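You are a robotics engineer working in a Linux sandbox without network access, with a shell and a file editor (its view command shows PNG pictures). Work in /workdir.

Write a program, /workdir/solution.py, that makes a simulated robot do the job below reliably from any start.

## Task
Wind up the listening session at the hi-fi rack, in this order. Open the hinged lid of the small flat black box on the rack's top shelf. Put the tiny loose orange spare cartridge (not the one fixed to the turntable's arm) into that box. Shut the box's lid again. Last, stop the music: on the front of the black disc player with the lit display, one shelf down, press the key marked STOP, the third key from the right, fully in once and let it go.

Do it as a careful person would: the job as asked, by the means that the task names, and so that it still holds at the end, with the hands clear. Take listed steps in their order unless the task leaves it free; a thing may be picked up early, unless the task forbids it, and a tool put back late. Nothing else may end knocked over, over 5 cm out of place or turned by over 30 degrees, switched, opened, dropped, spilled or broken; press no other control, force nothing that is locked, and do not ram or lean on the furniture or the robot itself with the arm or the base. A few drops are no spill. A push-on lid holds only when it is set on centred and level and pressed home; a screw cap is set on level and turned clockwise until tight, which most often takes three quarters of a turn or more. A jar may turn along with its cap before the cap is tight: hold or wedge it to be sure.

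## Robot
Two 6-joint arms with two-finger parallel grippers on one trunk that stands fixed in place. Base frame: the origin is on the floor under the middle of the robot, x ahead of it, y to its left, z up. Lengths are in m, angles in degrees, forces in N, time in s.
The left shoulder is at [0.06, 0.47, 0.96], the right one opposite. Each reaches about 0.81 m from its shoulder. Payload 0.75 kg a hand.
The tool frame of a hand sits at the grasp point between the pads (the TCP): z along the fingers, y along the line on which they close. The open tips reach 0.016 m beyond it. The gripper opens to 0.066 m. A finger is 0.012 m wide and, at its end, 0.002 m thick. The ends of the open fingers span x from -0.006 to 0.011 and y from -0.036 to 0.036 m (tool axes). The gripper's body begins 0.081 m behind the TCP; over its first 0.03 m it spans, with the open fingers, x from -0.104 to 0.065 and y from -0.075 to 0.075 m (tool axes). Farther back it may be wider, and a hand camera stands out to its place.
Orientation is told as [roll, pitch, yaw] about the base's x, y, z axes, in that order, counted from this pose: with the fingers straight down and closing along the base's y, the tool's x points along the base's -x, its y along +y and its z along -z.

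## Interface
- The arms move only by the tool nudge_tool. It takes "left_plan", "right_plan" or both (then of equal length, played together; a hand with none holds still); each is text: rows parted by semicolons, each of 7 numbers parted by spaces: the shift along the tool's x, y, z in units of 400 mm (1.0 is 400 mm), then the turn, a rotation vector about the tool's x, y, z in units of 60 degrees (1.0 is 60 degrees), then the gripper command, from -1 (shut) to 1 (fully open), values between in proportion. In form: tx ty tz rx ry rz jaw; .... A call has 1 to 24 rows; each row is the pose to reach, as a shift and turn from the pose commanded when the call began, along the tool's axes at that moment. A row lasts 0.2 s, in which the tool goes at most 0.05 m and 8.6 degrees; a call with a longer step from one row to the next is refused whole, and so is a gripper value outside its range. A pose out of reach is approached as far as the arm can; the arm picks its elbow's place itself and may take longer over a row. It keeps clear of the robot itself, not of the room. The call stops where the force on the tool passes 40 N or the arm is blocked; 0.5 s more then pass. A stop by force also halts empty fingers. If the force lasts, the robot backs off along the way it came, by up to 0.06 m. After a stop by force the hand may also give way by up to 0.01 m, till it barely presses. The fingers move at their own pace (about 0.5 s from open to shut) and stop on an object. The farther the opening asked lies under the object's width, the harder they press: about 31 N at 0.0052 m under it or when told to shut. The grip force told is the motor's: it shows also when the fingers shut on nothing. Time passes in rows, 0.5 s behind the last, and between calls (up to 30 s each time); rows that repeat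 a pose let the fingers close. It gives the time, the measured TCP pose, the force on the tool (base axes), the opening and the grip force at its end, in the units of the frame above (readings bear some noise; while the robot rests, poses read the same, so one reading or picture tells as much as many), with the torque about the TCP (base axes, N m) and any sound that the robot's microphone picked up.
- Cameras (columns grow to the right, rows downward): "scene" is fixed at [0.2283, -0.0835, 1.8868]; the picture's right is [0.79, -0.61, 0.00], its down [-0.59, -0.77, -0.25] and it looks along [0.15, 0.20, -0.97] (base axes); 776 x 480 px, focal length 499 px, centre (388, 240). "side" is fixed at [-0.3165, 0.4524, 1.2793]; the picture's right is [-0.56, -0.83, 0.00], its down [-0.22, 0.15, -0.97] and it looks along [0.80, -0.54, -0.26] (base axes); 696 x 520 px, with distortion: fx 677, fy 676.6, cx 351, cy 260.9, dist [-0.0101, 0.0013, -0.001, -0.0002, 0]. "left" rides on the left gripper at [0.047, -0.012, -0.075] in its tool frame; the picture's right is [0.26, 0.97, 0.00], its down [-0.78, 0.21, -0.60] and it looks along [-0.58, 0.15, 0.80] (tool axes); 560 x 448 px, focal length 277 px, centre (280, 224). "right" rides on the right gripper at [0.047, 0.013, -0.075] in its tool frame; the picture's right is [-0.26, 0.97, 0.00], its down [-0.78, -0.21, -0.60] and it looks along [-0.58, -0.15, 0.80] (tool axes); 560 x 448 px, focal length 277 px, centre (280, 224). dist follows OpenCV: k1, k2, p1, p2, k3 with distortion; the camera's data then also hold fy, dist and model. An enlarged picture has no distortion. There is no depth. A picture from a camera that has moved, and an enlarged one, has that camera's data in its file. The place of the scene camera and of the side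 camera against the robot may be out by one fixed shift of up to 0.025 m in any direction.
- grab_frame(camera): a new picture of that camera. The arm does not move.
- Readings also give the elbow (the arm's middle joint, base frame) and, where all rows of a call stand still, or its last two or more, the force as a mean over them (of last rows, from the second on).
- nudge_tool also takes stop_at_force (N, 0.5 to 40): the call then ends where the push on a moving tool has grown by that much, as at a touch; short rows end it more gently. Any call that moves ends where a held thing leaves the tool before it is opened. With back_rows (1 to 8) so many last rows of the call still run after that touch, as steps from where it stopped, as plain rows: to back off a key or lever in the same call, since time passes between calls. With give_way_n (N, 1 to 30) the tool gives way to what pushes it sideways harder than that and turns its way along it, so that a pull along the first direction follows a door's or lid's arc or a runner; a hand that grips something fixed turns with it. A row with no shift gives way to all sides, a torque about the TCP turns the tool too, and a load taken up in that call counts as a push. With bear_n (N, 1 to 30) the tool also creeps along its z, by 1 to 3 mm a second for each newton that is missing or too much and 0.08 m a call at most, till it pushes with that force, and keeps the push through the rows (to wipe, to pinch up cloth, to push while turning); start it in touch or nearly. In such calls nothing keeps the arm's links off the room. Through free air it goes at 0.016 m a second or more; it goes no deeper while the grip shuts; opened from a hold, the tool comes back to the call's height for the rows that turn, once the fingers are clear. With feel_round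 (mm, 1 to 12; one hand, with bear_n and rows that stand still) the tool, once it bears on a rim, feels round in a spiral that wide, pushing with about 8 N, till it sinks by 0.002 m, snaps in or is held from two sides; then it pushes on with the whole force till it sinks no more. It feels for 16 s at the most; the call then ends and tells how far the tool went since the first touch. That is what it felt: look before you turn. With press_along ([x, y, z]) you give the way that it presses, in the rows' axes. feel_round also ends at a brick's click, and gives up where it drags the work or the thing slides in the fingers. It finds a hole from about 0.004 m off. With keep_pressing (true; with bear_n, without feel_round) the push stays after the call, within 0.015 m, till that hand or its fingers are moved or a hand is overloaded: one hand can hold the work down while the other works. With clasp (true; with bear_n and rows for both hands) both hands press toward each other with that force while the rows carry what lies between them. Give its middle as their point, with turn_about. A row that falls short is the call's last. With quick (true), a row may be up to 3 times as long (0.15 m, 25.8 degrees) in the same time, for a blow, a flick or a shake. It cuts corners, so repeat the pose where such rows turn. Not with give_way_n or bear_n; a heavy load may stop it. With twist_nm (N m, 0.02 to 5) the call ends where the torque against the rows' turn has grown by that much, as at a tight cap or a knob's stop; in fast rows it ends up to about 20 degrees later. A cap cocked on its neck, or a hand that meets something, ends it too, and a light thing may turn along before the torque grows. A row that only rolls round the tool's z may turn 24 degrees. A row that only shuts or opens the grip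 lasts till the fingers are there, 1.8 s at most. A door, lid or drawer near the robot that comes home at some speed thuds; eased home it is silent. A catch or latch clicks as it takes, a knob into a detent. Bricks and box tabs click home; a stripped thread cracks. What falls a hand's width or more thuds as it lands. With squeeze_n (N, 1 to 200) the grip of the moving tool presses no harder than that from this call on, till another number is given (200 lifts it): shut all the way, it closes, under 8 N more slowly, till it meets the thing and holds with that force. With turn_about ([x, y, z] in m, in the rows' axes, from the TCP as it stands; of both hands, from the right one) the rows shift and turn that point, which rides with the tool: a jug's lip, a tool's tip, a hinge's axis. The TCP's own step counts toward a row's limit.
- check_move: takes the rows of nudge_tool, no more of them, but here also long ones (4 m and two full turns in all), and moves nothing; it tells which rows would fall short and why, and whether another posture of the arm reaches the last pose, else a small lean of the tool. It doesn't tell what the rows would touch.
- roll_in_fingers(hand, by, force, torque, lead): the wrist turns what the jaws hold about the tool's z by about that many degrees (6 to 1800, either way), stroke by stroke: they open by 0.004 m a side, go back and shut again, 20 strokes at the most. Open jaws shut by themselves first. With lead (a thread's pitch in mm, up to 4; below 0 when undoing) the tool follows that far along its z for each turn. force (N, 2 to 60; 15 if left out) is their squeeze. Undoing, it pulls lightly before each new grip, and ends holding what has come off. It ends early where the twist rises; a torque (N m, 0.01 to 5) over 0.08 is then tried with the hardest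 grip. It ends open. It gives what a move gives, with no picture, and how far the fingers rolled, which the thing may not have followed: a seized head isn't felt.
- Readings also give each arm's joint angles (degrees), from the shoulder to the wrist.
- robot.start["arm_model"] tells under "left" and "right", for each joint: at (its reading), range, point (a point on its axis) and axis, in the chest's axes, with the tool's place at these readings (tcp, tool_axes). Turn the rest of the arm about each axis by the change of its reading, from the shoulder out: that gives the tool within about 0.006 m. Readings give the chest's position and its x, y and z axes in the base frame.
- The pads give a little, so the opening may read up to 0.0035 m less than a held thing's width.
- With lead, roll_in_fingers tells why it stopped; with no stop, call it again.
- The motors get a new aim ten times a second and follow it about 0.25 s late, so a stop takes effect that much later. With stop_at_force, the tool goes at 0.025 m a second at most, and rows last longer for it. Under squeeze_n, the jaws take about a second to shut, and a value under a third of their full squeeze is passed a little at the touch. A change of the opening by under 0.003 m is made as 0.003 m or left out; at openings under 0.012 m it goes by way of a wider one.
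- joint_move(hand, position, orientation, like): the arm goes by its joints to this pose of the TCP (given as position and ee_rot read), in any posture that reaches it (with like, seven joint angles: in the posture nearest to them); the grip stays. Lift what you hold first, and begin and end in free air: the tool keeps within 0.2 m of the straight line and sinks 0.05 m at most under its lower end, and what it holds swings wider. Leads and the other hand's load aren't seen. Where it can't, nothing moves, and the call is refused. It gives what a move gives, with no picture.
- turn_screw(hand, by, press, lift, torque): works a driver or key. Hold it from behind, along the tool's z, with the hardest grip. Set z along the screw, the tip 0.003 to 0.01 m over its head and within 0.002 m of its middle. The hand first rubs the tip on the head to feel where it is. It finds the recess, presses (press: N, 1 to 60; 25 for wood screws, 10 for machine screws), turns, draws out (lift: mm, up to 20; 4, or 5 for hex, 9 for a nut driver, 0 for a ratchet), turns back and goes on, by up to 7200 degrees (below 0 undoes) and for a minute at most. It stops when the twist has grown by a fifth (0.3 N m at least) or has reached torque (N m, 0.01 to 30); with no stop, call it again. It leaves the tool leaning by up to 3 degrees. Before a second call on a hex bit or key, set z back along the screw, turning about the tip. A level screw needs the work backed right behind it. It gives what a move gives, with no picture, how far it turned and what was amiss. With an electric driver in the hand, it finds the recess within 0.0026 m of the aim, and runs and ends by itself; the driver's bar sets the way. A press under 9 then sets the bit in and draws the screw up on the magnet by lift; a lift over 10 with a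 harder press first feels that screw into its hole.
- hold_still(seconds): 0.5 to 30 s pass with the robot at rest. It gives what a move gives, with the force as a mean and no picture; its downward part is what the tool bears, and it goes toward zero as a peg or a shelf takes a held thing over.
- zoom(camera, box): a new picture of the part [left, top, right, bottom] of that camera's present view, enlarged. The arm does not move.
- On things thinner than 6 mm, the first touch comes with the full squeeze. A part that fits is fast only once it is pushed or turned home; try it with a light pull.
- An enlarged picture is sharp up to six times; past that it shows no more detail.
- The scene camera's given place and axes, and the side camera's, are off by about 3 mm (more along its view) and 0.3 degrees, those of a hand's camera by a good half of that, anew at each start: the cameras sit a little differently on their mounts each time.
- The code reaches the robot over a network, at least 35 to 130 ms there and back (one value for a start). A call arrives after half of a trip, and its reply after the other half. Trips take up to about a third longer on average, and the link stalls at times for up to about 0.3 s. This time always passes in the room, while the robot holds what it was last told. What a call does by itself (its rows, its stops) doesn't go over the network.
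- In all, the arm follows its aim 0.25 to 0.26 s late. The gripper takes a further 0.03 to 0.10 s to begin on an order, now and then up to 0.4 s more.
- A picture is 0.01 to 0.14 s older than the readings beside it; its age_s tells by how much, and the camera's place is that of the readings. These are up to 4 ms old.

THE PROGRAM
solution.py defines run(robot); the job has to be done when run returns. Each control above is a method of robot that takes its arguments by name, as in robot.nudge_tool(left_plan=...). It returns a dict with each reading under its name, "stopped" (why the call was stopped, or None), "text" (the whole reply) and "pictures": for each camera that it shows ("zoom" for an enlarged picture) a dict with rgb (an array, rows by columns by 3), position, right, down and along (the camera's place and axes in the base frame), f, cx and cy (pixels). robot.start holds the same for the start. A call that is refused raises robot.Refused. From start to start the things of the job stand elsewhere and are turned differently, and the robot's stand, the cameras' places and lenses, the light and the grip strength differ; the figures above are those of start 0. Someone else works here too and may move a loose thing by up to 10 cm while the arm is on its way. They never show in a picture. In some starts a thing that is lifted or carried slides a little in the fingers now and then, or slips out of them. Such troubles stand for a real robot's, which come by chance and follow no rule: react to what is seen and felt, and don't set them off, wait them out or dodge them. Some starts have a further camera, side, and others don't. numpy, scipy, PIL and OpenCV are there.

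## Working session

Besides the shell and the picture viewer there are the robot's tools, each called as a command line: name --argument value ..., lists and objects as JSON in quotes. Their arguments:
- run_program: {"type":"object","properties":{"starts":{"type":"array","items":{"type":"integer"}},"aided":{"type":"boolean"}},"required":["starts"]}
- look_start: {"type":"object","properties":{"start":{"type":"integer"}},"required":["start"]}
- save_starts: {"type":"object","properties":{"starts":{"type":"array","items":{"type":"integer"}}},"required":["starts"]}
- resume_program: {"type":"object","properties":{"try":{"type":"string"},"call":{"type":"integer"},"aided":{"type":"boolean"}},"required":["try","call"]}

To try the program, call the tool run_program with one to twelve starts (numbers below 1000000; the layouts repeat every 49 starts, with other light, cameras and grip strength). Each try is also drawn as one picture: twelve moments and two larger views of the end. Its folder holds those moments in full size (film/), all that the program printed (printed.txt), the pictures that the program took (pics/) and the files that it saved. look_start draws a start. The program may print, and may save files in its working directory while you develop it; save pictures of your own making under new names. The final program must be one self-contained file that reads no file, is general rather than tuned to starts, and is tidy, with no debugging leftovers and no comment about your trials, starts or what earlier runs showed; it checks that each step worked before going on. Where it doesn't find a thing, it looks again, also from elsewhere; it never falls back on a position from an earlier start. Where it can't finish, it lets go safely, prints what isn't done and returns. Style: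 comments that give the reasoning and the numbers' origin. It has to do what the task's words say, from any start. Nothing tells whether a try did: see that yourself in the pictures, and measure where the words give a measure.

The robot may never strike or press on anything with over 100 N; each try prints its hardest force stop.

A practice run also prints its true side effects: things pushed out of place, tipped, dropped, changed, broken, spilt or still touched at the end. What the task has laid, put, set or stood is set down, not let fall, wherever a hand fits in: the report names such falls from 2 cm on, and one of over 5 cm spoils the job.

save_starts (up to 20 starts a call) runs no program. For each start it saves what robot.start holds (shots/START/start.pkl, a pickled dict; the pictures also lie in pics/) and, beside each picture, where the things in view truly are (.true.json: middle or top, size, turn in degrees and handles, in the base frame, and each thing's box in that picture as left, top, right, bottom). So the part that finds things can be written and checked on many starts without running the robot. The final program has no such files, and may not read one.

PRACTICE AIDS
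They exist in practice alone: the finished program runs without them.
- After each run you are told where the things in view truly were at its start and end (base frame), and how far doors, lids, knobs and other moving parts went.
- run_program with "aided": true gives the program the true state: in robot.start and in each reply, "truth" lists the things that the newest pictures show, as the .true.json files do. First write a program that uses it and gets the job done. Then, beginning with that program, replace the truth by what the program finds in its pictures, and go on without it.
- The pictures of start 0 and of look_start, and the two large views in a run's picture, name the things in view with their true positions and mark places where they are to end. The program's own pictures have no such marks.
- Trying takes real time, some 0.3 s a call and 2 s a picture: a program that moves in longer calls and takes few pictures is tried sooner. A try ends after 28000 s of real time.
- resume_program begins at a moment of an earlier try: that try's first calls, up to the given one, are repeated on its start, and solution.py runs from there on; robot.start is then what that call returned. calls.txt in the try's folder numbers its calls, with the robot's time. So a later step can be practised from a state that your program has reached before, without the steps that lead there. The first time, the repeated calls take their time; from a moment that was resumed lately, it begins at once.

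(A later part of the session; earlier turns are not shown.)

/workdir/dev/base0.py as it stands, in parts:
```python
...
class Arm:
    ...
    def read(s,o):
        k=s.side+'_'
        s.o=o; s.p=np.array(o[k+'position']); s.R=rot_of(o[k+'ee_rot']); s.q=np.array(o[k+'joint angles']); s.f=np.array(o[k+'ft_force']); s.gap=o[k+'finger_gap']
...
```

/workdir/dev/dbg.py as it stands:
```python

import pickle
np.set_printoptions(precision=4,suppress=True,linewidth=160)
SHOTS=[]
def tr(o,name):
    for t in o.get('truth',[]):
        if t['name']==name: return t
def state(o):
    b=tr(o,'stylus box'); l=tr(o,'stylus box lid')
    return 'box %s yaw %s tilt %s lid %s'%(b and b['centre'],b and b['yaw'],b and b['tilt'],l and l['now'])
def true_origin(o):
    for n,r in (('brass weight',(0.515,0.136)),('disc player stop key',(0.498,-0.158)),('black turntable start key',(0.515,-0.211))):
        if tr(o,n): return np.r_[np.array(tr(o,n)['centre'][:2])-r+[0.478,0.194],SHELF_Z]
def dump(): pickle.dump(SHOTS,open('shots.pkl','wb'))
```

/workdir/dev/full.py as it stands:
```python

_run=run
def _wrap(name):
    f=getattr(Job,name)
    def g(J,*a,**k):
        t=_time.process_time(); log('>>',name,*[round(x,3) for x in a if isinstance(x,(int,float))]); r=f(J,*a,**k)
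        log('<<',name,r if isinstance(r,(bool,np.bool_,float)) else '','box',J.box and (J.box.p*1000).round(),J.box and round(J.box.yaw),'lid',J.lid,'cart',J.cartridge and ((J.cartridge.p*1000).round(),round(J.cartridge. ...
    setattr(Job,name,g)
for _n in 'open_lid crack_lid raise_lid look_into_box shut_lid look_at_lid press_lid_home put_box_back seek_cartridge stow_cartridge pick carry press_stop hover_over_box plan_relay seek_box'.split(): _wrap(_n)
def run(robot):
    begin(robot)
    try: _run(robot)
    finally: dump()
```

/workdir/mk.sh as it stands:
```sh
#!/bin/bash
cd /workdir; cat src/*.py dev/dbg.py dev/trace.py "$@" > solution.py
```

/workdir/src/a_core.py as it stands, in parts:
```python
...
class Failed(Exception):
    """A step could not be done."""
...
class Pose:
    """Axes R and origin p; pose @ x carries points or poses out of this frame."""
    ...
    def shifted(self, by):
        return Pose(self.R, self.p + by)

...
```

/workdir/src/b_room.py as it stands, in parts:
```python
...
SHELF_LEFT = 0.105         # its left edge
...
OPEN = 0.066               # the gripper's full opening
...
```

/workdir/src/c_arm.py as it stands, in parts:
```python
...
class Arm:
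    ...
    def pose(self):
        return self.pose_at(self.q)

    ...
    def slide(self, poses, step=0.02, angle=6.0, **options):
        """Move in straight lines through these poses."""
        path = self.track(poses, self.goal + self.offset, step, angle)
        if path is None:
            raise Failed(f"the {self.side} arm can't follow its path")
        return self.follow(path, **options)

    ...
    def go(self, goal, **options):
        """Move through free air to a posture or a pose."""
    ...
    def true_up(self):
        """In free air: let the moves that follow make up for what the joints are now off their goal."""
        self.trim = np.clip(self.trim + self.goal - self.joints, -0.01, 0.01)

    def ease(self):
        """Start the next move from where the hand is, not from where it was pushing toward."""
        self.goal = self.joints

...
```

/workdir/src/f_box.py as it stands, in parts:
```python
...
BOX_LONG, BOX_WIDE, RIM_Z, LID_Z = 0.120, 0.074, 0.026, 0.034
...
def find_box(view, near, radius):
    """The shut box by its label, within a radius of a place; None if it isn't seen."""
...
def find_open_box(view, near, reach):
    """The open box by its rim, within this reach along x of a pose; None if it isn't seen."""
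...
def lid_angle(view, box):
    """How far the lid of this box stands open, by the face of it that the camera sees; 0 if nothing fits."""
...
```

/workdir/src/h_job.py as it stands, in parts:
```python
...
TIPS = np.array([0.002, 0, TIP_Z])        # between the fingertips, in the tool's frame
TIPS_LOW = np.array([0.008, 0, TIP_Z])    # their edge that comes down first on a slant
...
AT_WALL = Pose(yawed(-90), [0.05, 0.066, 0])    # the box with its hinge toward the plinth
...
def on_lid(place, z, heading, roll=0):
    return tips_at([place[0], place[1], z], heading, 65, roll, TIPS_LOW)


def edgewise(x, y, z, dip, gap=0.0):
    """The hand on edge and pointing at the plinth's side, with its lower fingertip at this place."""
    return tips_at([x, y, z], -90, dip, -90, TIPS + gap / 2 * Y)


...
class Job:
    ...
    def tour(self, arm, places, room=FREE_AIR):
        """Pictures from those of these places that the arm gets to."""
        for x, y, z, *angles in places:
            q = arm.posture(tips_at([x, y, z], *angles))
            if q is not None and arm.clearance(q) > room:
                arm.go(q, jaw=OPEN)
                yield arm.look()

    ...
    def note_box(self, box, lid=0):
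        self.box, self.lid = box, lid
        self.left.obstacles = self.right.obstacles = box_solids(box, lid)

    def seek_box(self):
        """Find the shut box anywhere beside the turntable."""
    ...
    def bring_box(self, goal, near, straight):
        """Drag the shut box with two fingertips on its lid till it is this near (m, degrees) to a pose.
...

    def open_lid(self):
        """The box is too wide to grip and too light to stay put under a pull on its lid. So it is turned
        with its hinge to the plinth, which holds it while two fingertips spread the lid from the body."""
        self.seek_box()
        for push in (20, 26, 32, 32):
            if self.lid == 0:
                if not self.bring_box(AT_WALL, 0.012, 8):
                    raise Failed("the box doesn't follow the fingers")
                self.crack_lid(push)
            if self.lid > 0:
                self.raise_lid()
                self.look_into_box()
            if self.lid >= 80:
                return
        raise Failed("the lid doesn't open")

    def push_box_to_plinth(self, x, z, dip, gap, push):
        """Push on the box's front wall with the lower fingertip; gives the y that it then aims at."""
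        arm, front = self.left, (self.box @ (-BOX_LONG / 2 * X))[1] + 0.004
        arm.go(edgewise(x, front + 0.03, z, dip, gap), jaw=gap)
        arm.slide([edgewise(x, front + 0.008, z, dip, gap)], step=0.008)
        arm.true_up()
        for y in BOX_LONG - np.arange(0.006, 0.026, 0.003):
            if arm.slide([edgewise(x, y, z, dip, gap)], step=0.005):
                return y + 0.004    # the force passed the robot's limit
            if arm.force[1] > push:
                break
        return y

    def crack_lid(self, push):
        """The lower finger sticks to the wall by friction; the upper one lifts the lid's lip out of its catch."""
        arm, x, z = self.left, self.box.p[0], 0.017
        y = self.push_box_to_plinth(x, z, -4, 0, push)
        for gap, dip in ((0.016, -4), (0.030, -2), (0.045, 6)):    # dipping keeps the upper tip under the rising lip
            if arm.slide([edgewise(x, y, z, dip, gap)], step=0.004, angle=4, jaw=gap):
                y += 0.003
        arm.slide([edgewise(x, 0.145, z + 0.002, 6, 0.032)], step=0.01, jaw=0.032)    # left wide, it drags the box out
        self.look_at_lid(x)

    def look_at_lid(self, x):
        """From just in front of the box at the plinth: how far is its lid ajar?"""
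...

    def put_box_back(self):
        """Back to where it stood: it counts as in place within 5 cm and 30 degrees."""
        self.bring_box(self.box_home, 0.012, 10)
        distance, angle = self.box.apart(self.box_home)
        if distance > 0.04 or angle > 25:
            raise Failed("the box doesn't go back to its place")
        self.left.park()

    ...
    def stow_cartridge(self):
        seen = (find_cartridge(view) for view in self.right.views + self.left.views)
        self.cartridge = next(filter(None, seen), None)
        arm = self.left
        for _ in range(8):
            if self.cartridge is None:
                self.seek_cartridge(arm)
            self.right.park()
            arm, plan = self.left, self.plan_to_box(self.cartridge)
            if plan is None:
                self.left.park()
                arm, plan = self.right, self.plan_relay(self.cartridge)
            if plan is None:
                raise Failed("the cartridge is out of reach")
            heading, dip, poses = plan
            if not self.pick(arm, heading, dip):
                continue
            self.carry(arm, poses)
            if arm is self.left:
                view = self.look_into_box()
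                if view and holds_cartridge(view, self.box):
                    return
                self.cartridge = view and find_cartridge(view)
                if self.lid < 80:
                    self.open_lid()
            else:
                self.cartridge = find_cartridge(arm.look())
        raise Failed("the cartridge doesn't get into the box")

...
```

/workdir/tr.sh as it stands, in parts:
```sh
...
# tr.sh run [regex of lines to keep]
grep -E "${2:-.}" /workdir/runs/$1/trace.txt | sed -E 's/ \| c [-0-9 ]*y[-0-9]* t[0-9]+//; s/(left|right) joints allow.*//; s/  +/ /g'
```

```bash
cd /workdir && python3 - <<'E'
s=open('src/h_job.py').read()
a=s.index('    def open_lid(self):'); b=s.index('    def put_box_back(self):')
new='''    def open_lid(self):
        """The box is too wide to grip and too light to stay put under a pull on its lid. So it is turned
        with its hinge to the plinth, which holds it while two fingertips spread the lid from the body."""
        self.seek_box()
        for push in (22, 28, 33, 33, 33):
            if not self.bring_box(AT_WALL, 0.012, 8):
                raise Failed("the box doesn't follow the fingers")
            if self.crack_lid(push):
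                self.raise_lid()
            if self.look_into_box():
                return
        raise Failed("the lid doesn't open")

    def push_box_to_plinth(self, z, dip, gap, push):
        """Push on the box's front wall with the lower fingertip; gives the y that it then aims at."""
        arm, x, front = self.left, self.box.p[0], (self.box @ (-BOX_LONG / 2 * X))[1] + 0.004
        arm.go(edgewise(x, front + 0.03, z, dip, gap), jaw=gap)
        arm.slide([edgewise(x, front + 0.008, z, dip, gap)], step=0.008)
        arm.true_up()
        for y in BOX_LONG - np.arange(0.004, 0.027, 0.003):
            if arm.slide([edgewise(x, y, z, dip, gap)], step=0.005):
                return y + 0.004    # the force passed the robot's limit
            if arm.force[1] > push:
                break
        return y

    def crack_lid(self, push):
        """The lower finger sticks to the wall by friction, and the upper one lifts the lid's lip out of its catch.

        Then the hand dips about the lower tip. The upper one can only go in if the lid has come up;
        else it pushes the lower one off the wall by 7 mm, and the answer is no.
        """
        arm, x, z, gap = self.left, self.box.p[0], 0.017, 0.017
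        y = self.push_box_to_plinth(z, -4, 0, push)
        wall = (arm.pose @ TIPS)[1]
        arm.slide([edgewise(x, y, z, -4, gap)], step=0.004, jaw=gap)
        arm.slide([edgewise(x, (y + wall) / 2, z, 6, gap), edgewise(x, wall - 0.005, z, 25, gap)], step=0.004, angle=4)
        if (arm.pose @ (TIPS + gap / 2 * Y))[1] < wall + 0.0035:
            return True
        arm.slide([edgewise(x, wall + 0.03, z, 15, gap)], step=0.006, jaw=0.012)
        return False

    def raise_lid(self):
        """With the upper fingertip under it, swing the lid up till it leans on the plinth."""
        arm, x, gap = self.left, self.box.p[0], 0.045
        arm.slide([edgewise(x, BOX_LONG, 0.017, 35, 0.030)], step=0.004, angle=4, jaw=0.030)
        arm.slide([edgewise(x, BOX_LONG + 0.002, 0.017, 35, gap)], step=0.004, jaw=gap)
        clear = [edgewise(x, BOX_LONG + 0.007, z, 35, gap) for z in (0.019, RIM_Z + 0.005)]    # of the front wall
        arc = [edgewise(x, y, z, dip, -gap) for y, z, dip in
               ((0.080, 0.078, 32), (0.055, 0.092, 30), (0.025, 0.096, 28), (0.006, 0.090, 26))]
        arm.slide(clear + arc, step=0.008)
        arm.slide([edgewise(x, 0.10, 0.11, 26, -gap)])
        self.note_box(Pose(AT_WALL.R, [x, 0.069, 0]), 92)

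    def look_into_box(self):
        """Look at the box from the side; gives that picture if its lid is up, else None."""
        x = self.box.p[0]
        for view in self.tour(self.left, [(x - 0.10, 0.08, 0.16, -20, 62), (x - 0.09, 0.08, 0.10, -20, 50),
                                          (x - 0.13, 0.09, 0.19, -15, 68)], 0.015):
            box = find_box(view, self.box.p, 0.11)    # the label is on the outside
            if box:
                return self.note_box(box)
            box = find_open_box(view, self.box, 0.11)
            lid = lid_angle(view, box) if box else 0
            if lid > 60:
                self.note_box(box, lid)
                return view
        return self.seek_box()

    def shut_lid(self):
        """Nothing fits behind the lid. But pushed toward the plinth, the box brings the lid's foot
        against the plinth's lower edge, which tips it forward onto the waiting upper finger."""
        arm = self.left
        for push in (12, 20, 28):
            if self.lid > 0:
                x = self.box.p[0]
                self.push_box_to_plinth(0.016, 30, OPEN, push)
                arm.slide([edgewise(x, 0.133, 0.016, 27, 0.05)], step=0.005, jaw=0.05)
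                arm.slide([edgewise(x, 0.148, 0.020, 21, 0.03)], step=0.005, jaw=0.03)
                self.look_into_box()
            if self.lid == 0 and self.press_lid_home():
                return
        raise Failed("the lid doesn't shut")

    def press_lid_home(self):
        """Press as near to the catch as the shelf still backs the box; it is shut if the tips get down to its height."""
        arm, place = self.left, [self.box.p[0], SHELF_LEFT - 0.015]
        arm.go(on_lid(place, LID_Z + 0.025, -80), jaw=0.02)
        for z in LID_Z - np.arange(0.001, 0.02, 0.003):
            if arm.slide([on_lid(place, z, -80)], step=0.006) or arm.force[2] > 25:
                break
        shut = (arm.pose @ TIPS_LOW)[2] < LID_Z + 0.004
        arm.ease()
        arm.slide([arm.pose.shifted(0.03 * Z)])
        return shut

'''
s=s[:a]+new+s[b:]
s=s.replace("if self.lid < 80:\n                    self.open_lid()","if self.lid == 0:\n                    self.open_lid()")
open('src/h_job.py','w').write(s)
E
sed -i 's/ look_at_lid//' dev/full.py; ./mk.sh dev/full.py
```

```text
(no output)
```

run_program --starts '[3,6]' --aided true

```text
start 3: the program ran to its end; ended at 360 s after 176 calls; force stops 0; side effects: none; picture: runs/025_start3/film.png
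truly, at the start (base frame, m): stylus box lid middle [0.479, 0.295, 0.916], turned to -0.0 degrees (shut 0.0, open 105.0); spare cartridge middle [0.452, -0.075, 0.893], turned 14.0 degrees; stylus box middle [0.48, 0.295, 0.899], turned -90.0 degrees; disc player stop key middle [0.498, -0.108, 0.701], slid to -0.0 (shut 0.0, open 0.002); brass weight middle [0.515, 0.186, 0.986], turned -90.0 degrees; fir cone middle [0.551, -0.728, 0.967], turned -96.0 degrees; black turntable start key middle [0.515, -0.161, 0.98], slid to -0.0 (shut 0.0, open 0.002); black turntable speed key middle [0.515, -0.121, 0.98], slid to -0.0 (shut 0.0, open 0.002)
truly, at the end (base frame, m): stylus box lid middle [0.479, 0.291, 0.916], turned to -0.0 degrees (shut 0.0, open 105.0); spare cartridge middle [0.471, 0.313, 0.899], turned 71.0 degrees; stylus box middle [0.48, 0.291, 0.899], turned -90.0 degrees; disc player stop key middle [0.498, -0.108, 0.701], slid to -0.0 (shut 0.0, open 0.002); disc player back key middle [0.498, -0.148, 0.701], slid to -0.0 (shut 0.0, open 0.002); disc player pause key middle [0.498, -0.07, 0.701], slid to -0.0 (shut 0.0, open 0.002); disc player next key middle [0.498, -0.184, 0.701], slid to -0.0 (shut 0.0, open 0.002); disc player play key middle [0.498, -0.03, 0.701], slid to -0.0 (shut 0.0, open 0.002); fir cone middle [0.55, -0.09, 0.789], turned -88.0 degrees; disc player open key middle [0.498, 0.02, 0.701], slid to -0.0 (shut 0.0, open 0.002); red ornament middle [0.5, -0.249, 0.649], turned -90.0 degrees; fir cone middle [0.595, 0.012, 0.79], turned -93.0 degrees; fir cone middle [0.54, 0.085, 0.791], turned -86.0 degrees; disc player middle [0.675, 0.0, 0.698], turned -90.0 degrees; fir cone middle [0.52, 0.086, 0.524], turned -87.0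 degrees; disc tray middle [0.591, 0.125, 0.726], slid to 0.0 (shut 0.0, open 0.15)
truly, parts that move: stylus box lid turns from 0 (shut) to 105 (open) degrees: -0 at the start, -0 to 91.5 on the way, -0 at the end; disc player stop key slides from 0 (shut) to 2 (open) mm: -0 at the start, -0 to -0 on the way, -0 at the end; black turntable start key slides from 0 (shut) to 2 (open) mm: -0 at the start, -0 to -0 on the way, -0 at the end; black turntable speed key slides from 0 (shut) to 2 (open) mm: -0 at the start, -0 to -0 on the way, -0 at the end; turntable lid turns from 0 (shut) to 75 (open) degrees: -0 at the start, -0 to -0 on the way, -0 at the end; black turntable platter turns from 0 (shut) to 360 (open) degrees: -0 at the start, -0 to -0 on the way, 0 at the end; disc tray slides from 0 (shut) to 150 (open) mm: 0 at the start, 0 to 0 on the way, 0 at the end; disc player open key slides from 0 (shut) to 2 (open) mm: -0 at the start, -0 to -0 on the way, -0 at the end
Stopped, as the STOP key isn't seen. Not done: press STOP.

start 6: the program ran to its end; ended at 363 s after 188 calls; force stops 0; side effects: stylus box was pushed out of place; picture: runs/025_start6/film.png
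truly, at the start (base frame, m): stylus box lid middle [0.501, 0.306, 0.916], turned to -0.0 degrees (shut 0.0, open 105.0); spare cartridge middle [0.503, -0.066, 0.893], turned 1.0 degrees; stylus box middle [0.502, 0.306, 0.899], turned -77.0 degrees; disc player stop key middle [0.548, -0.108, 0.701], slid to -0.0 (shut 0.0, open 0.002); brass weight middle [0.565, 0.186, 0.986], turned -90.0 degrees; fir cone middle [0.601, -0.728, 0.967], turned -96.0 degrees; black turntable start key middle [0.565, -0.161, 0.98], slid to -0.0 (shut 0.0, open 0.002)
truly, at the end (base frame, m): stylus box lid middle [0.605, 0.308, 0.918], turned to 2.6 degrees (shut 0.0, open 105.0); spare cartridge middle [0.626, 0.318, 0.899], turned -36.0 degrees; stylus box middle [0.605, 0.307, 0.899], turned -180.0 degrees; disc player stop key middle [0.548, -0.108, 0.701], slid to -0.0 (shut 0.0, open 0.002); brass weight middle [0.565, 0.186, 0.986], turned -90.0 degrees; black turntable platter middle [0.74, 0.054, 0.981], turned to 0.0 degrees (shut 0.0, open 360.0); record middle [0.74, 0.054, 0.995], turned -90.0 degrees; fir cone middle [0.59, 0.085, 0.791], turned -86.0 degrees; disc tray middle [0.641, 0.125, 0.726], slid to 0.0 (shut 0.0, open 0.15); disc player power key middle [0.548, 0.185, 0.675], slid to -0.0 (shut 0.0, open 0.002); turntable lid middle [0.721, 0.004, 1.028], turned to -0.0 degrees (shut 0.0, open 75.0); black turntable middle [0.727, 0.004, 0.952], turned -90.0 degrees; fir cone middle [0.645, 0.012, 0.79], turned -93.0 degrees; disc player open key middle [0.548, 0.02, 0.701], slid to -0.0 (shut 0.0, open 0.002); disc player middle [0.725, 0.0, 0.698], turned -90.0 degrees
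truly, parts that move: stylus box lid turns from 0 (shut) to 105 (open) degrees: -0 at the start, -0 to 88.8 on the way, 2.6 at the end; disc player stop key slides from 0 (shut) to 2 (open) mm: -0 at the start, -0 to -0 on the way, -0 at the end; black turntable start key slides from 0 (shut) to 2 (open) mm: -0 at the start, -0 to -0 on the way, -0 at the end; black turntable platter turns from 0 (shut) to 360 (open) degrees: -0 at the start, -0 to -0 on the way, 0 at the end; turntable lid turns from 0 (shut) to 75 (open) degrees: -0 at the start, -0 to -0 on the way, -0 at the end; black turntable speed key slides from 0 (shut) to 2 (open) mm: -0 at the start, -0 to -0 on the way, -0 at the end; disc tray slides from 0 (shut) to 150 (open) mm: 0 at the start, 0 to 0 on the way, 0 at the end; disc player open key slides from 0 (shut) to 2 (open) mm: -0 at the start, -0 to -0 on the way, -0 at the end
Stopped, as a pose is out of the left arm's reach. Not done: put the box back; press STOP.
```

```bash
cd /workdir; grep -n "crack_lid 22" runs/025_start3/trace.txt | head -1; sed -E 's/(left|right) joints allow.*//; s/  +/ /g' runs/025_start3/trace.txt | awk '/>> crack_lid/{p=1} p' | grep -v '^>>' | cut -c1-175
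```

```text
45:>> crack_lid 22
push_box_to_:923 l n24 t110 tip 53 161 17 h-90 d-3 g0 f -17 -5 6 | box 54 65 13 y-93 t0 lid -0.0 | c -26 -319 7 y14 t0 
push_box_to_:924 l n4 t111 tip 52 139 12 h-90 d-3 g0 f 18 6 -11 | box 54 65 13 y-93 t0 lid -0.0 | c -26 -319 7 y14 t0 
push_box_to_:927 l n6 t113 tip 54 121 17 h-89 d-4 g0 f 17 9 -11 | box 57 60 13 y-90 t0 lid -0.0 | c -26 -319 7 y14 t0 
push_box_to_:927 l n2 t114 tip 54 121 17 h-89 d-3 g0 f 15 11 -11 | box 57 60 13 y-90 t0 lid -0.0 | c -26 -319 7 y14 t0 
push_box_to_:927 l n2 t115 tip 54 121 17 h-88 d-3 g0 f 15 14 -9 | box 57 60 13 y-90 t0 lid -0.0 | c -26 -319 7 y14 t0 
push_box_to_:927 l n2 t116 tip 55 121 17 h-88 d-3 g0 f 14 16 -10 | box 58 60 13 y-90 t0 lid -0.0 | c -26 -319 7 y14 t0 
push_box_to_:927 l n2 t117 tip 55 121 17 h-88 d-3 g0 f 12 19 -10 | box 58 60 13 y-90 t0 lid -0.0 | c -26 -319 7 y14 t0 
push_box_to_:927 l n2 t118 tip 56 121 17 h-88 d-3 g0 f 13 21 -10 | box 59 60 13 y-90 t0 lid -0.0 | c -26 -319 7 y14 t0 
push_box_to_:927 l n2 t119 tip 56 121 17 h-87 d-3 g0 f 11 22 -9 | box 59 60 13 y-90 t1 lid -0.0 | c -26 -319 7 y14 t0 
crack_lid:942 l n4 t120 tip 58 122 27 h-87 d-4 g17 f 17 22 -11 | box 60 60 15 y-90 t2 lid 5.2 | c -26 -319 7 y14 t0 
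crack_lid:943 l n9 t122 tip 55 128 23 h-88 d25 g16 f 8 12 -6 | box 60 59 15 y-90 t2 lid 2.6 | c -26 -319 7 y14 t0 
crack_lid:946 l n8 t124 tip 53 150 31 h-89 d15 g12 f -14 -4 4 | box 59 61 13 y-90 t0 lid 5.7 | c -26 -319 7 y14 t0 
<< crack_lid False box [53. 67. 0.] -93 lid 0 cart None cpu 0.3
tour:828 l n21 t129 tip -49 80 158 h-19 d62 g65 f 12 -3 4 | box 59 61 13 y-90 t0 lid 5.7 | c -26 -319 7 y14 t0 
<< look_into_box box [64. 60. 0.] -96 lid 0 cart None cpu 0.6
hover_over_b:850 l n19 t134 tip 60 70 62 h-69 d65 g57 f -19 2 -3 | box 59 61 13 y-90 t0 lid 5.7 | c -26 -319 7 y14 t0 
<< hover_over_box box [61. 57. 0.] -93 lid 0 cart None cpu 0.4
stroke:889 l n7 t137 tip 64 53 39 h-67 d64 g57 f 5 1 12 | box 60 60 13 y-90 t0 lid 2.3 | c -26 -319 7 y14 t0 
stroke:894 l n5 t138 tip 51 61 37 h-67 d63 g57 f 18 -5 5 | box 47 68 13 y-90 t0 lid 2.4 | c -26 -319 7 y14 t0 
stroke:897 l n3 t139 tip 50 62 58 h-67 d64 g57 f 0 0 -8 | box 46 69 13 y-90 t0 lid 2.6 | c -26 -319 7 y14 t0 
hover_over_b:850 l n2 t140 tip 43 77 58 h-67 d65 g57 f 19 -3 0 | box 46 69 13 y-90 t0 lid 2.6 | c -26 -319 7 y14 t0 
<< hover_over_box box [46. 71. 0.] -91 lid 0 cart None cpu 0.3
push_box_to_:923 l n35 t149 tip 46 166 18 h-90 d-3 g0 f -17 -5 6 | box 46 69 13 y-90 t0 lid 2.6 | c -26 -319 7 y14 t0 
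push_box_to_:924 l n4 t150 tip 45 143 12 h-89 d-3 g0 f 17 5 -10 | box 46 69 13 y-90 t0 lid 2.6 | c -26 -319 7 y14 t0 
push_box_to_:927 l n7 t152 tip 46 121 17 h-89 d-3 g0 f 16 9 -11 | box 46 60 13 y-90 t0 lid 2.6 | c -26 -319 7 y14 t0 
push_box_to_:927 l n2 t153 tip 46 122 17 h-89 d-3 g0 f 16 12 -10 | box 46 60 13 y-90 t0 lid 2.6 | c -26 -319 7 y14 t0 
push_box_to_:927 l n2 t154 tip 46 121 17 h-89 d-3 g0 f 14 14 -11 | box 46 60 13 y-90 t0 lid 2.6 | c -26 -319 7 y14 t0 
push_box_to_:927 l n2 t155 tip 47 122 17 h-88 d-3 g0 f 12 16 -10 | box 47 60 13 y-90 t0 lid 2.6 | c -26 -319 7 y14 t0 
push_box_to_:927 l n2 t156 tip 48 121 17 h-88 d-3 g0 f 13 20 -11 | box 48 60 13 y-90 t0 lid 2.6 | c -26 -319 7 y14 t0 
push_box_to_:927 l n2 t157 tip 48 121 17 h-88 d-3 g0 f 13 23 -11 | box 48 60 13 y-90 t1 lid 2.5 | c -26 -319 7 y14 t0 
push_box_to_:927 l n2 t158 tip 49 121 16 h-88 d-3 g0 f 11 24 -10 | box 48 60 13 y-90 t1 lid 2.5 | c -26 -319 7 y14 t0 
push_box_to_:927 l n2 t159 tip 49 121 16 h-87 d-3 g0 f 9 27 -10 | box 49 60 14 y-90 t1 lid 2.5 | c -26 -319 7 y14 t0 
crack_lid:942 l n4 t160 tip 51 121 23 h-87 d-3 g17 f 18 23 -15 | box 50 59 16 y-90 t3 lid 4.8 | c -26 -319 7 y14 t0 
crack_lid:943 l n9 t163 tip 47 120 25 h-89 d25 g16 f 0 4 -7 | box 48 60 15 y-90 t2 lid 8.1 | c -26 -319 7 y14 t0 
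<< crack_lid True box [46. 71. 0.] -91 lid 0 cart None cpu 0.3
raise_lid:952 l n4 t164 tip 47 120 31 h-88 d35 g29 f 0 6 -6 | box 50 62 13 y-90 t0 lid 17.0 | c -26 -319 7 y14 t0 
raise_lid:953 l n3 t165 tip 45 111 36 h-90 d35 g45 f -3 1 -9 | box 50 63 13 y-90 t0 lid 27.6 | c -26 -319 7 y14 t0 
raise_lid:957 l n18 t169 tip 46 18 75 h-89 d26 g45 f 3 2 5 | box 50 68 13 y-90 t0 lid 91.5 | c -26 -319 7 y14 t0 
raise_lid:958 l n6 t171 tip 44 110 91 h-90 d26 g45 f -14 -3 -1 | box 50 68 13 y-90 t0 lid 91.5 | c -26 -319 7 y14 t0 
<< raise_lid box [46. 69. 0.] -90 lid 92 cart None cpu 0.1
tour:828 l n17 t175 tip -55 81 159 h-20 d62 g66 f 14 -4 6 | box 50 68 13 y-90 t0 lid 91.5 | c -26 -319 7 y14 t0 
<< look_into_box box [47. 68. -0.] -90 lid 91.0 cart None cpu 2.2
<< open_lid box [47. 68. -0.] -90 lid 91.0 cart None cpu 7.0
stow_cartrid:1067 r n2 t178 tip -227 -719 299 h5 d79 g66 f 0 0 0 | box 50 68 13 y-90 t0 lid 91.5 | c -26 -319 7 y14 t0 
pick:1092 l n33 t186 tip -42 -318 47 h-3 d45 g66 f -13 32 -3 | box 50 68 13 y-90 t0 lid 91.5 | c -26 -319 7 y14 t0 
pick:1097 l n4 t188 tip -36 -323 35 h-4 d44 g50 f 0 -2 4 | box 50 68 13 y-90 t0 lid 91.5 | c -26 -319 7 y14 t0 
pick:1099 l n5 t190 tip -28 -319 4 h-2 d45 g50 f -14 29 0 | box 50 68 13 y-90 t0 lid 91.5 | c -26 -319 7 y14 t0 
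pick:1100 l n3 t191 tip -26 -319 4 h-2 d45 g28 f -3 4 2 | box 50 68 13 y-90 t0 lid 91.5 | c -25 -320 8 y14 t0 
<< pick True box [47. 68. -0.] -90 lid 91.0 cart (array([ -27., -321., 6.]), 106) cpu 0.4
carry:1109 l n47 t202 tip 49 82 38 h-20 d56 g26 f -13 2 -1 | box 50 68 13 y-90 t0 lid 91.5 | c 54 78 40 y-24 t14 
carry:1112 l n7 t204 tip 54 81 13 h-20 d54 g26 f 2 -1 7 | box 50 68 13 y-90 t0 lid 91.5 | c 59 77 15 y-24 t12 
let_go:1116 l n3 t205 tip 55 81 12 h-19 d54 g40 f 2 0 5 | box 50 68 13 y-90 t0 lid 91.5 | c 60 77 13 y-23 t0 
let_go:1118 l n7 t207 tip 41 87 48 h-20 d55 g40 f 5 -2 -5 | box 50 68 13 y-90 t0 lid 91.5 | c 60 77 13 y-23 t0 
<< carry box [47. 68. -0.] -90 lid 91.0 cart (array([ -27., -321., 6.]), 106) cpu 0.2
tour:828 l n9 t209 tip -54 82 159 h-19 d62 g65 f 0 1 -8 | box 50 68 13 y-90 t0 lid 91.5 | c 60 77 13 y-23 t0 
<< look_into_box box [47. 69. -0.] -89 lid 90.0 cart (array([ -27., -321., 6.]), 106) cpu 1.5
<< stow_cartridge box [47. 69. -0.] -89 lid 90.0 cart (array([ -27., -321., 6.]), 106) cpu 2.3
push_box_to_:923 l n22 t216 tip 47 148 46 h-89 d30 g65 f 3 0 4 | box 50 68 13 y-90 t0 lid 91.5 | c 60 77 13 y-23 t0 
push_box_to_:924 l n4 t217 tip 47 126 40 h-90 d30 g65 f 19 4 -4 | box 50 68 13 y-90 t0 lid 91.5 | c 60 77 13 y-23 t0 
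push_box_to_:927 l n7 t219 tip 49 110 43 h-89 d30 g66 f 17 11 -4 | box 50 67 13 y-90 t0 lid 89.6 | c 60 76 13 y-23 t0 
push_box_to_:927 l n2 t220 tip 51 111 43 h-88 d30 g66 f 18 13 -3 | box 50 66 13 y-90 t0 lid 88.4 | c 60 76 13 y-23 t0 
shut_lid:984 l n7 t222 tip 47 120 44 h-89 d26 g50 f -16 -4 1 | box 53 66 13 y-90 t0 lid 67.3 | c 66 76 13 y-23 t0 
shut_lid:985 l n6 t224 tip 48 142 39 h-90 d21 g30 f -17 -4 2 | box 53 66 13 y-90 t0 lid 67.3 | c 66 76 13 y-23 t0 
tour:828 l n21 t229 tip -54 80 159 h-20 d62 g66 f 13 -3 5 | box 53 66 13 y-90 t0 lid 67.3 | c 66 76 13 y-23 t0 
<< look_into_box box [51. 66. -0.] -89 lid 72.0 cart (array([ -27., -321., 6.]), 106) cpu 1.8
push_box_to_:923 l n26 t237 tip 51 145 46 h-90 d30 g66 f -17 -4 0 | box 53 66 13 y-90 t0 lid 67.3 | c 66 76 13 y-23 t0 
push_box_to_:924 l n4 t238 tip 52 123 41 h-89 d30 g66 f 21 4 -4 | box 53 66 13 y-90 t0 lid 67.3 | c 66 76 13 y-23 t0 
push_box_to_:927 l n6 t240 tip 52 109 42 h-89 d30 g66 f 15 10 -4 | box 58 65 13 y-90 t0 lid 66.8 | c 73 75 13 y-24 t0 
push_box_to_:927 l n2 t241 tip 53 109 42 h-89 d30 g66 f 13 12 -5 | box 66 65 13 y-90 t0 lid 65.8 | c 86 76 13 y-25 t0 
push_box_to_:927 l n2 t242 tip 54 109 41 h-88 d30 g66 f 19 14 -4 | box 73 65 13 y-90 t0 lid 62.9 | c 95 74 13 y-22 t0 
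push_box_to_:927 l n2 t243 tip 54 107 41 h-88 d31 g66 f 15 13 -4 | box 75 64 13 y-90 t0 lid 34.5 | c 97 71 14 y-18 t0 
push_box_to_:927 l n2 t244 tip 55 107 41 h-88 d31 g66 f 18 15 -4 | box 75 64 13 y-90 t0 lid 34.5 | c 97 71 14 y-18 t0 
push_box_to_:927 l n2 t245 tip 55 107 40 h-88 d31 g66 f 19 17 -4 | box 75 64 13 y-90 t0 lid 34.4 | c 97 71 14 y-18 t0 
push_box_to_:927 l n2 t246 tip 56 107 40 h-88 d31 g66 f 18 19 -4 | box 75 64 13 y-90 t0 lid 34.5 | c 97 71 14 y-18 t0 
push_box_to_:927 l n2 t247 tip 56 107 40 h-87 d31 g66 f 18 22 -4 | box 75 64 13 y-90 t0 lid 34.6 | c 97 71 14 y-18 t0 
shut_lid:984 l n10 t249 tip 51 121 43 h-90 d27 g50 f -17 -3 0 | box 75 63 13 y-90 t0 lid 28.4 | c 97 72 13 y-18 t0 
shut_lid:985 l n6 t251 tip 51 143 38 h-90 d21 g30 f -18 -4 2 | box 75 63 13 y-90 t0 lid 28.4 | c 97 72 13 y-18 t0 
tour:828 l n26 t258 tip -49 81 158 h-20 d62 g66 f 15 -4 3 | box 75 63 13 y-90 t0 lid 28.4 | c 97 72 13 y-18 t0 
tour:828 l n9 t262 tip -39 82 99 h-20 d50 g66 f 12 -6 1 | box 75 63 13 y-90 t0 lid 28.4 | c 97 72 13 y-18 t0 
tour:828 l n12 t266 tip -80 91 189 h-14 d68 g66 f 1 0 -9 | box 75 63 13 y-90 t0 lid 28.4 | c 97 72 13 y-18 t0 
tour:828 l n6 t270 tip -41 100 180 h-25 d68 g66 f -13 3 -6 | box 75 63 13 y-90 t0 lid 28.4 | c 97 72 13 y-18 t0 
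<< seek_box box [101. 45. 0.] -124 lid 0 cart (array([ -27., -321., 6.]), 106) cpu 0.8
<< look_into_box box [101. 45. 0.] -124 lid 0 cart (array([ -27., -321., 6.]), 106) cpu 6.3
press_lid_ho:994 l n19 t275 tip 102 85 64 h-79 d65 g20 f -23 1 -4 | box 75 63 13 y-90 t0 lid 18.1 | c 97 72 13 y-18 t0 
press_lid_ho:996 l n6 t277 tip 104 86 39 h-79 d65 g20 f 4 0 7 | box 75 63 13 y-90 t0 lid 2.7 | c 97 72 13 y-18 t0 
press_lid_ho:996 l n2 t278 tip 104 86 38 h-78 d64 g20 f 6 -1 10 | box 75 63 13 y-90 t0 lid 2.3 | c 97 72 13 y-18 t0 
press_lid_ho:996 l n2 t279 tip 105 86 37 h-78 d64 g20 f 9 0 13 | box 76 62 13 y-90 t0 lid 1.9 | c 98 71 13 y-18 t0 
press_lid_ho:996 l n2 t280 tip 106 85 37 h-77 d64 g20 f 10 0 15 | box 77 62 13 y-90 t0 lid 1.9 | c 99 71 13 y-18 t0 
press_lid_ho:996 l n2 t281 tip 106 85 37 h-77 d64 g20 f 13 0 17 | box 77 62 13 y-90 t0 lid 1.7 | c 99 71 13 y-18 t0 
press_lid_ho:996 l n2 t282 tip 106 85 35 h-77 d64 g20 f 11 0 18 | box 78 62 13 y-90 t0 lid 0.9 | c 99 70 13 y-18 t0 
press_lid_ho:996 l n2 t283 tip 107 85 34 h-76 d63 g20 f 15 0 19 | box 78 61 13 y-90 t0 lid -0.0 | c 100 70 13 y-18 t0 heard: click
press_lid_ho:1000 l n4 t284 tip 107 86 60 h-77 d64 g20 f -2 -1 -8 | box 78 62 13 y-89 t0 lid -0.0 | c 99 71 13 y-18 t0 
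<< press_lid_home True box [101. 45. 0.] -124 lid 0 cart (array([ -27., -321., 6.]), 106) cpu 0.2
<< shut_lid box [101. 45. 0.] -124 lid 0 cart (array([ -27., -321., 6.]), 106) cpu 8.8
hover_over_b:850 l n4 t286 tip 101 56 64 h-90 d65 g58 f -24 4 -5 | box 78 62 13 y-89 t0 lid -0.0 | c 99 71 13 y-18 t0 
hover_over_b:850 l n4 t287 tip 79 76 58 h-91 d65 g58 f 24 -3 0 | box 78 62 13 y-89 t0 lid -0.0 | c 99 71 13 y-18 t0 
<< hover_over_box box [77. 67. 0.] -89 lid 0 cart (array([ -27., -321., 6.]), 106) cpu 0.7
stroke:889 l n6 t290 tip 79 62 35 h-90 d65 g58 f 4 0 6 | box 78 62 13 y-89 t0 lid -0.0 | c 99 71 13 y-18 t0 
stroke:894 l n28 t296 tip 9 81 36 h-37 d63 g58 f 16 -2 4 | box 6 81 13 y-39 t0 lid -0.0 | c 13 103 13 y33 t0 
stroke:897 l n3 t298 tip 8 82 59 h-37 d64 g58 f 0 0 -9 | box 4 81 13 y-38 t0 lid -0.0 | c 11 104 13 y33 t0 
hover_over_b:850 l n20 t302 tip 0 93 63 h-89 d65 g58 f 2 0 4 | box 4 81 13 y-38 t0 lid -0.0 | c 11 104 13 y33 t0 
<< hover_over_box box [ 4. 84. 0.] -38 lid 0 cart (array([ -27., -321., 6.]), 106) cpu 0.4
stroke:889 l n6 t304 tip 6 79 36 h-88 d64 g58 f 3 0 10 | box 4 80 13 y-38 t0 lid -0.0 | c 11 103 13 y34 t0 
stroke:894 l n23 t310 tip 58 79 36 h-40 d64 g57 f -16 3 4 | box 51 81 13 y0 t0 lid -0.0 | c 43 103 13 y72 t0 
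stroke:897 l n3 t311 tip 58 78 58 h-41 d64 g58 f -1 0 -8 | box 52 81 13 y0 t0 lid -0.0 | c 43 103 13 y72 t0 
hover_over_b:850 l n12 t314 tip 46 93 63 h-65 d64 g58 f -16 1 -3 | box 52 81 13 y0 t0 lid -0.0 | c 43 103 13 y72 t0 
<< hover_over_box box [50. 83. 0.] 0 lid 0 cart (array([ -27., -321., 6.]), 106) cpu 0.4
stroke:889 l n6 t316 tip 55 79 36 h-64 d64 g58 f 4 2 10 | box 52 81 13 y0 t0 lid -0.0 | c 44 102 13 y72 t0 
stroke:894 l n10 t318 tip 6 45 37 h-63 d63 g57 f 16 -1 7 | box 4 47 13 y0 t0 lid -0.0 | c -4 69 13 y72 t0 
stroke:897 l n3 t320 tip 5 45 59 h-63 d64 g58 f 0 -1 -8 | box 2 47 13 y0 t0 lid -0.0 | c -7 69 13 y71 t0 
hover_over_b:850 l n2 t321 tip -5 57 60 h-66 d65 g58 f 16 -4 -1 | box 2 47 13 y0 t0 lid -0.0 | c -7 69 13 y71 t0 
<< hover_over_box box [ 1. 48. 0.] 0 lid 0 cart (array([ -27., -321., 6.]), 106) cpu 0.5
put_box_back:1009 l n16 t325 tip -223 238 298 h1 d78 g58 f 2 0 -8 | box 2 47 13 y0 t0 lid -0.0 | c -7 69 13 y71 t0 
<< put_box_back box [ 1. 48. 0.] 0 lid 0 cart (array([ -27., -321., 6.]), 106) cpu 2.4
press_stop:1124 l n2 t326 tip -223 238 298 h2 d78 g58 f 1 0 -6 | box 2 47 13 y0 t0 lid -0.0 | c -7 69 13 y71 t0 
press_stop:1138 r n116 t360 tip -17 -353 -193 h0 d20 g0 f -6 -9 11 | box 2 47 13 y0 t0 lid -0.0 | c -7 69 13 y71 t0 
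```

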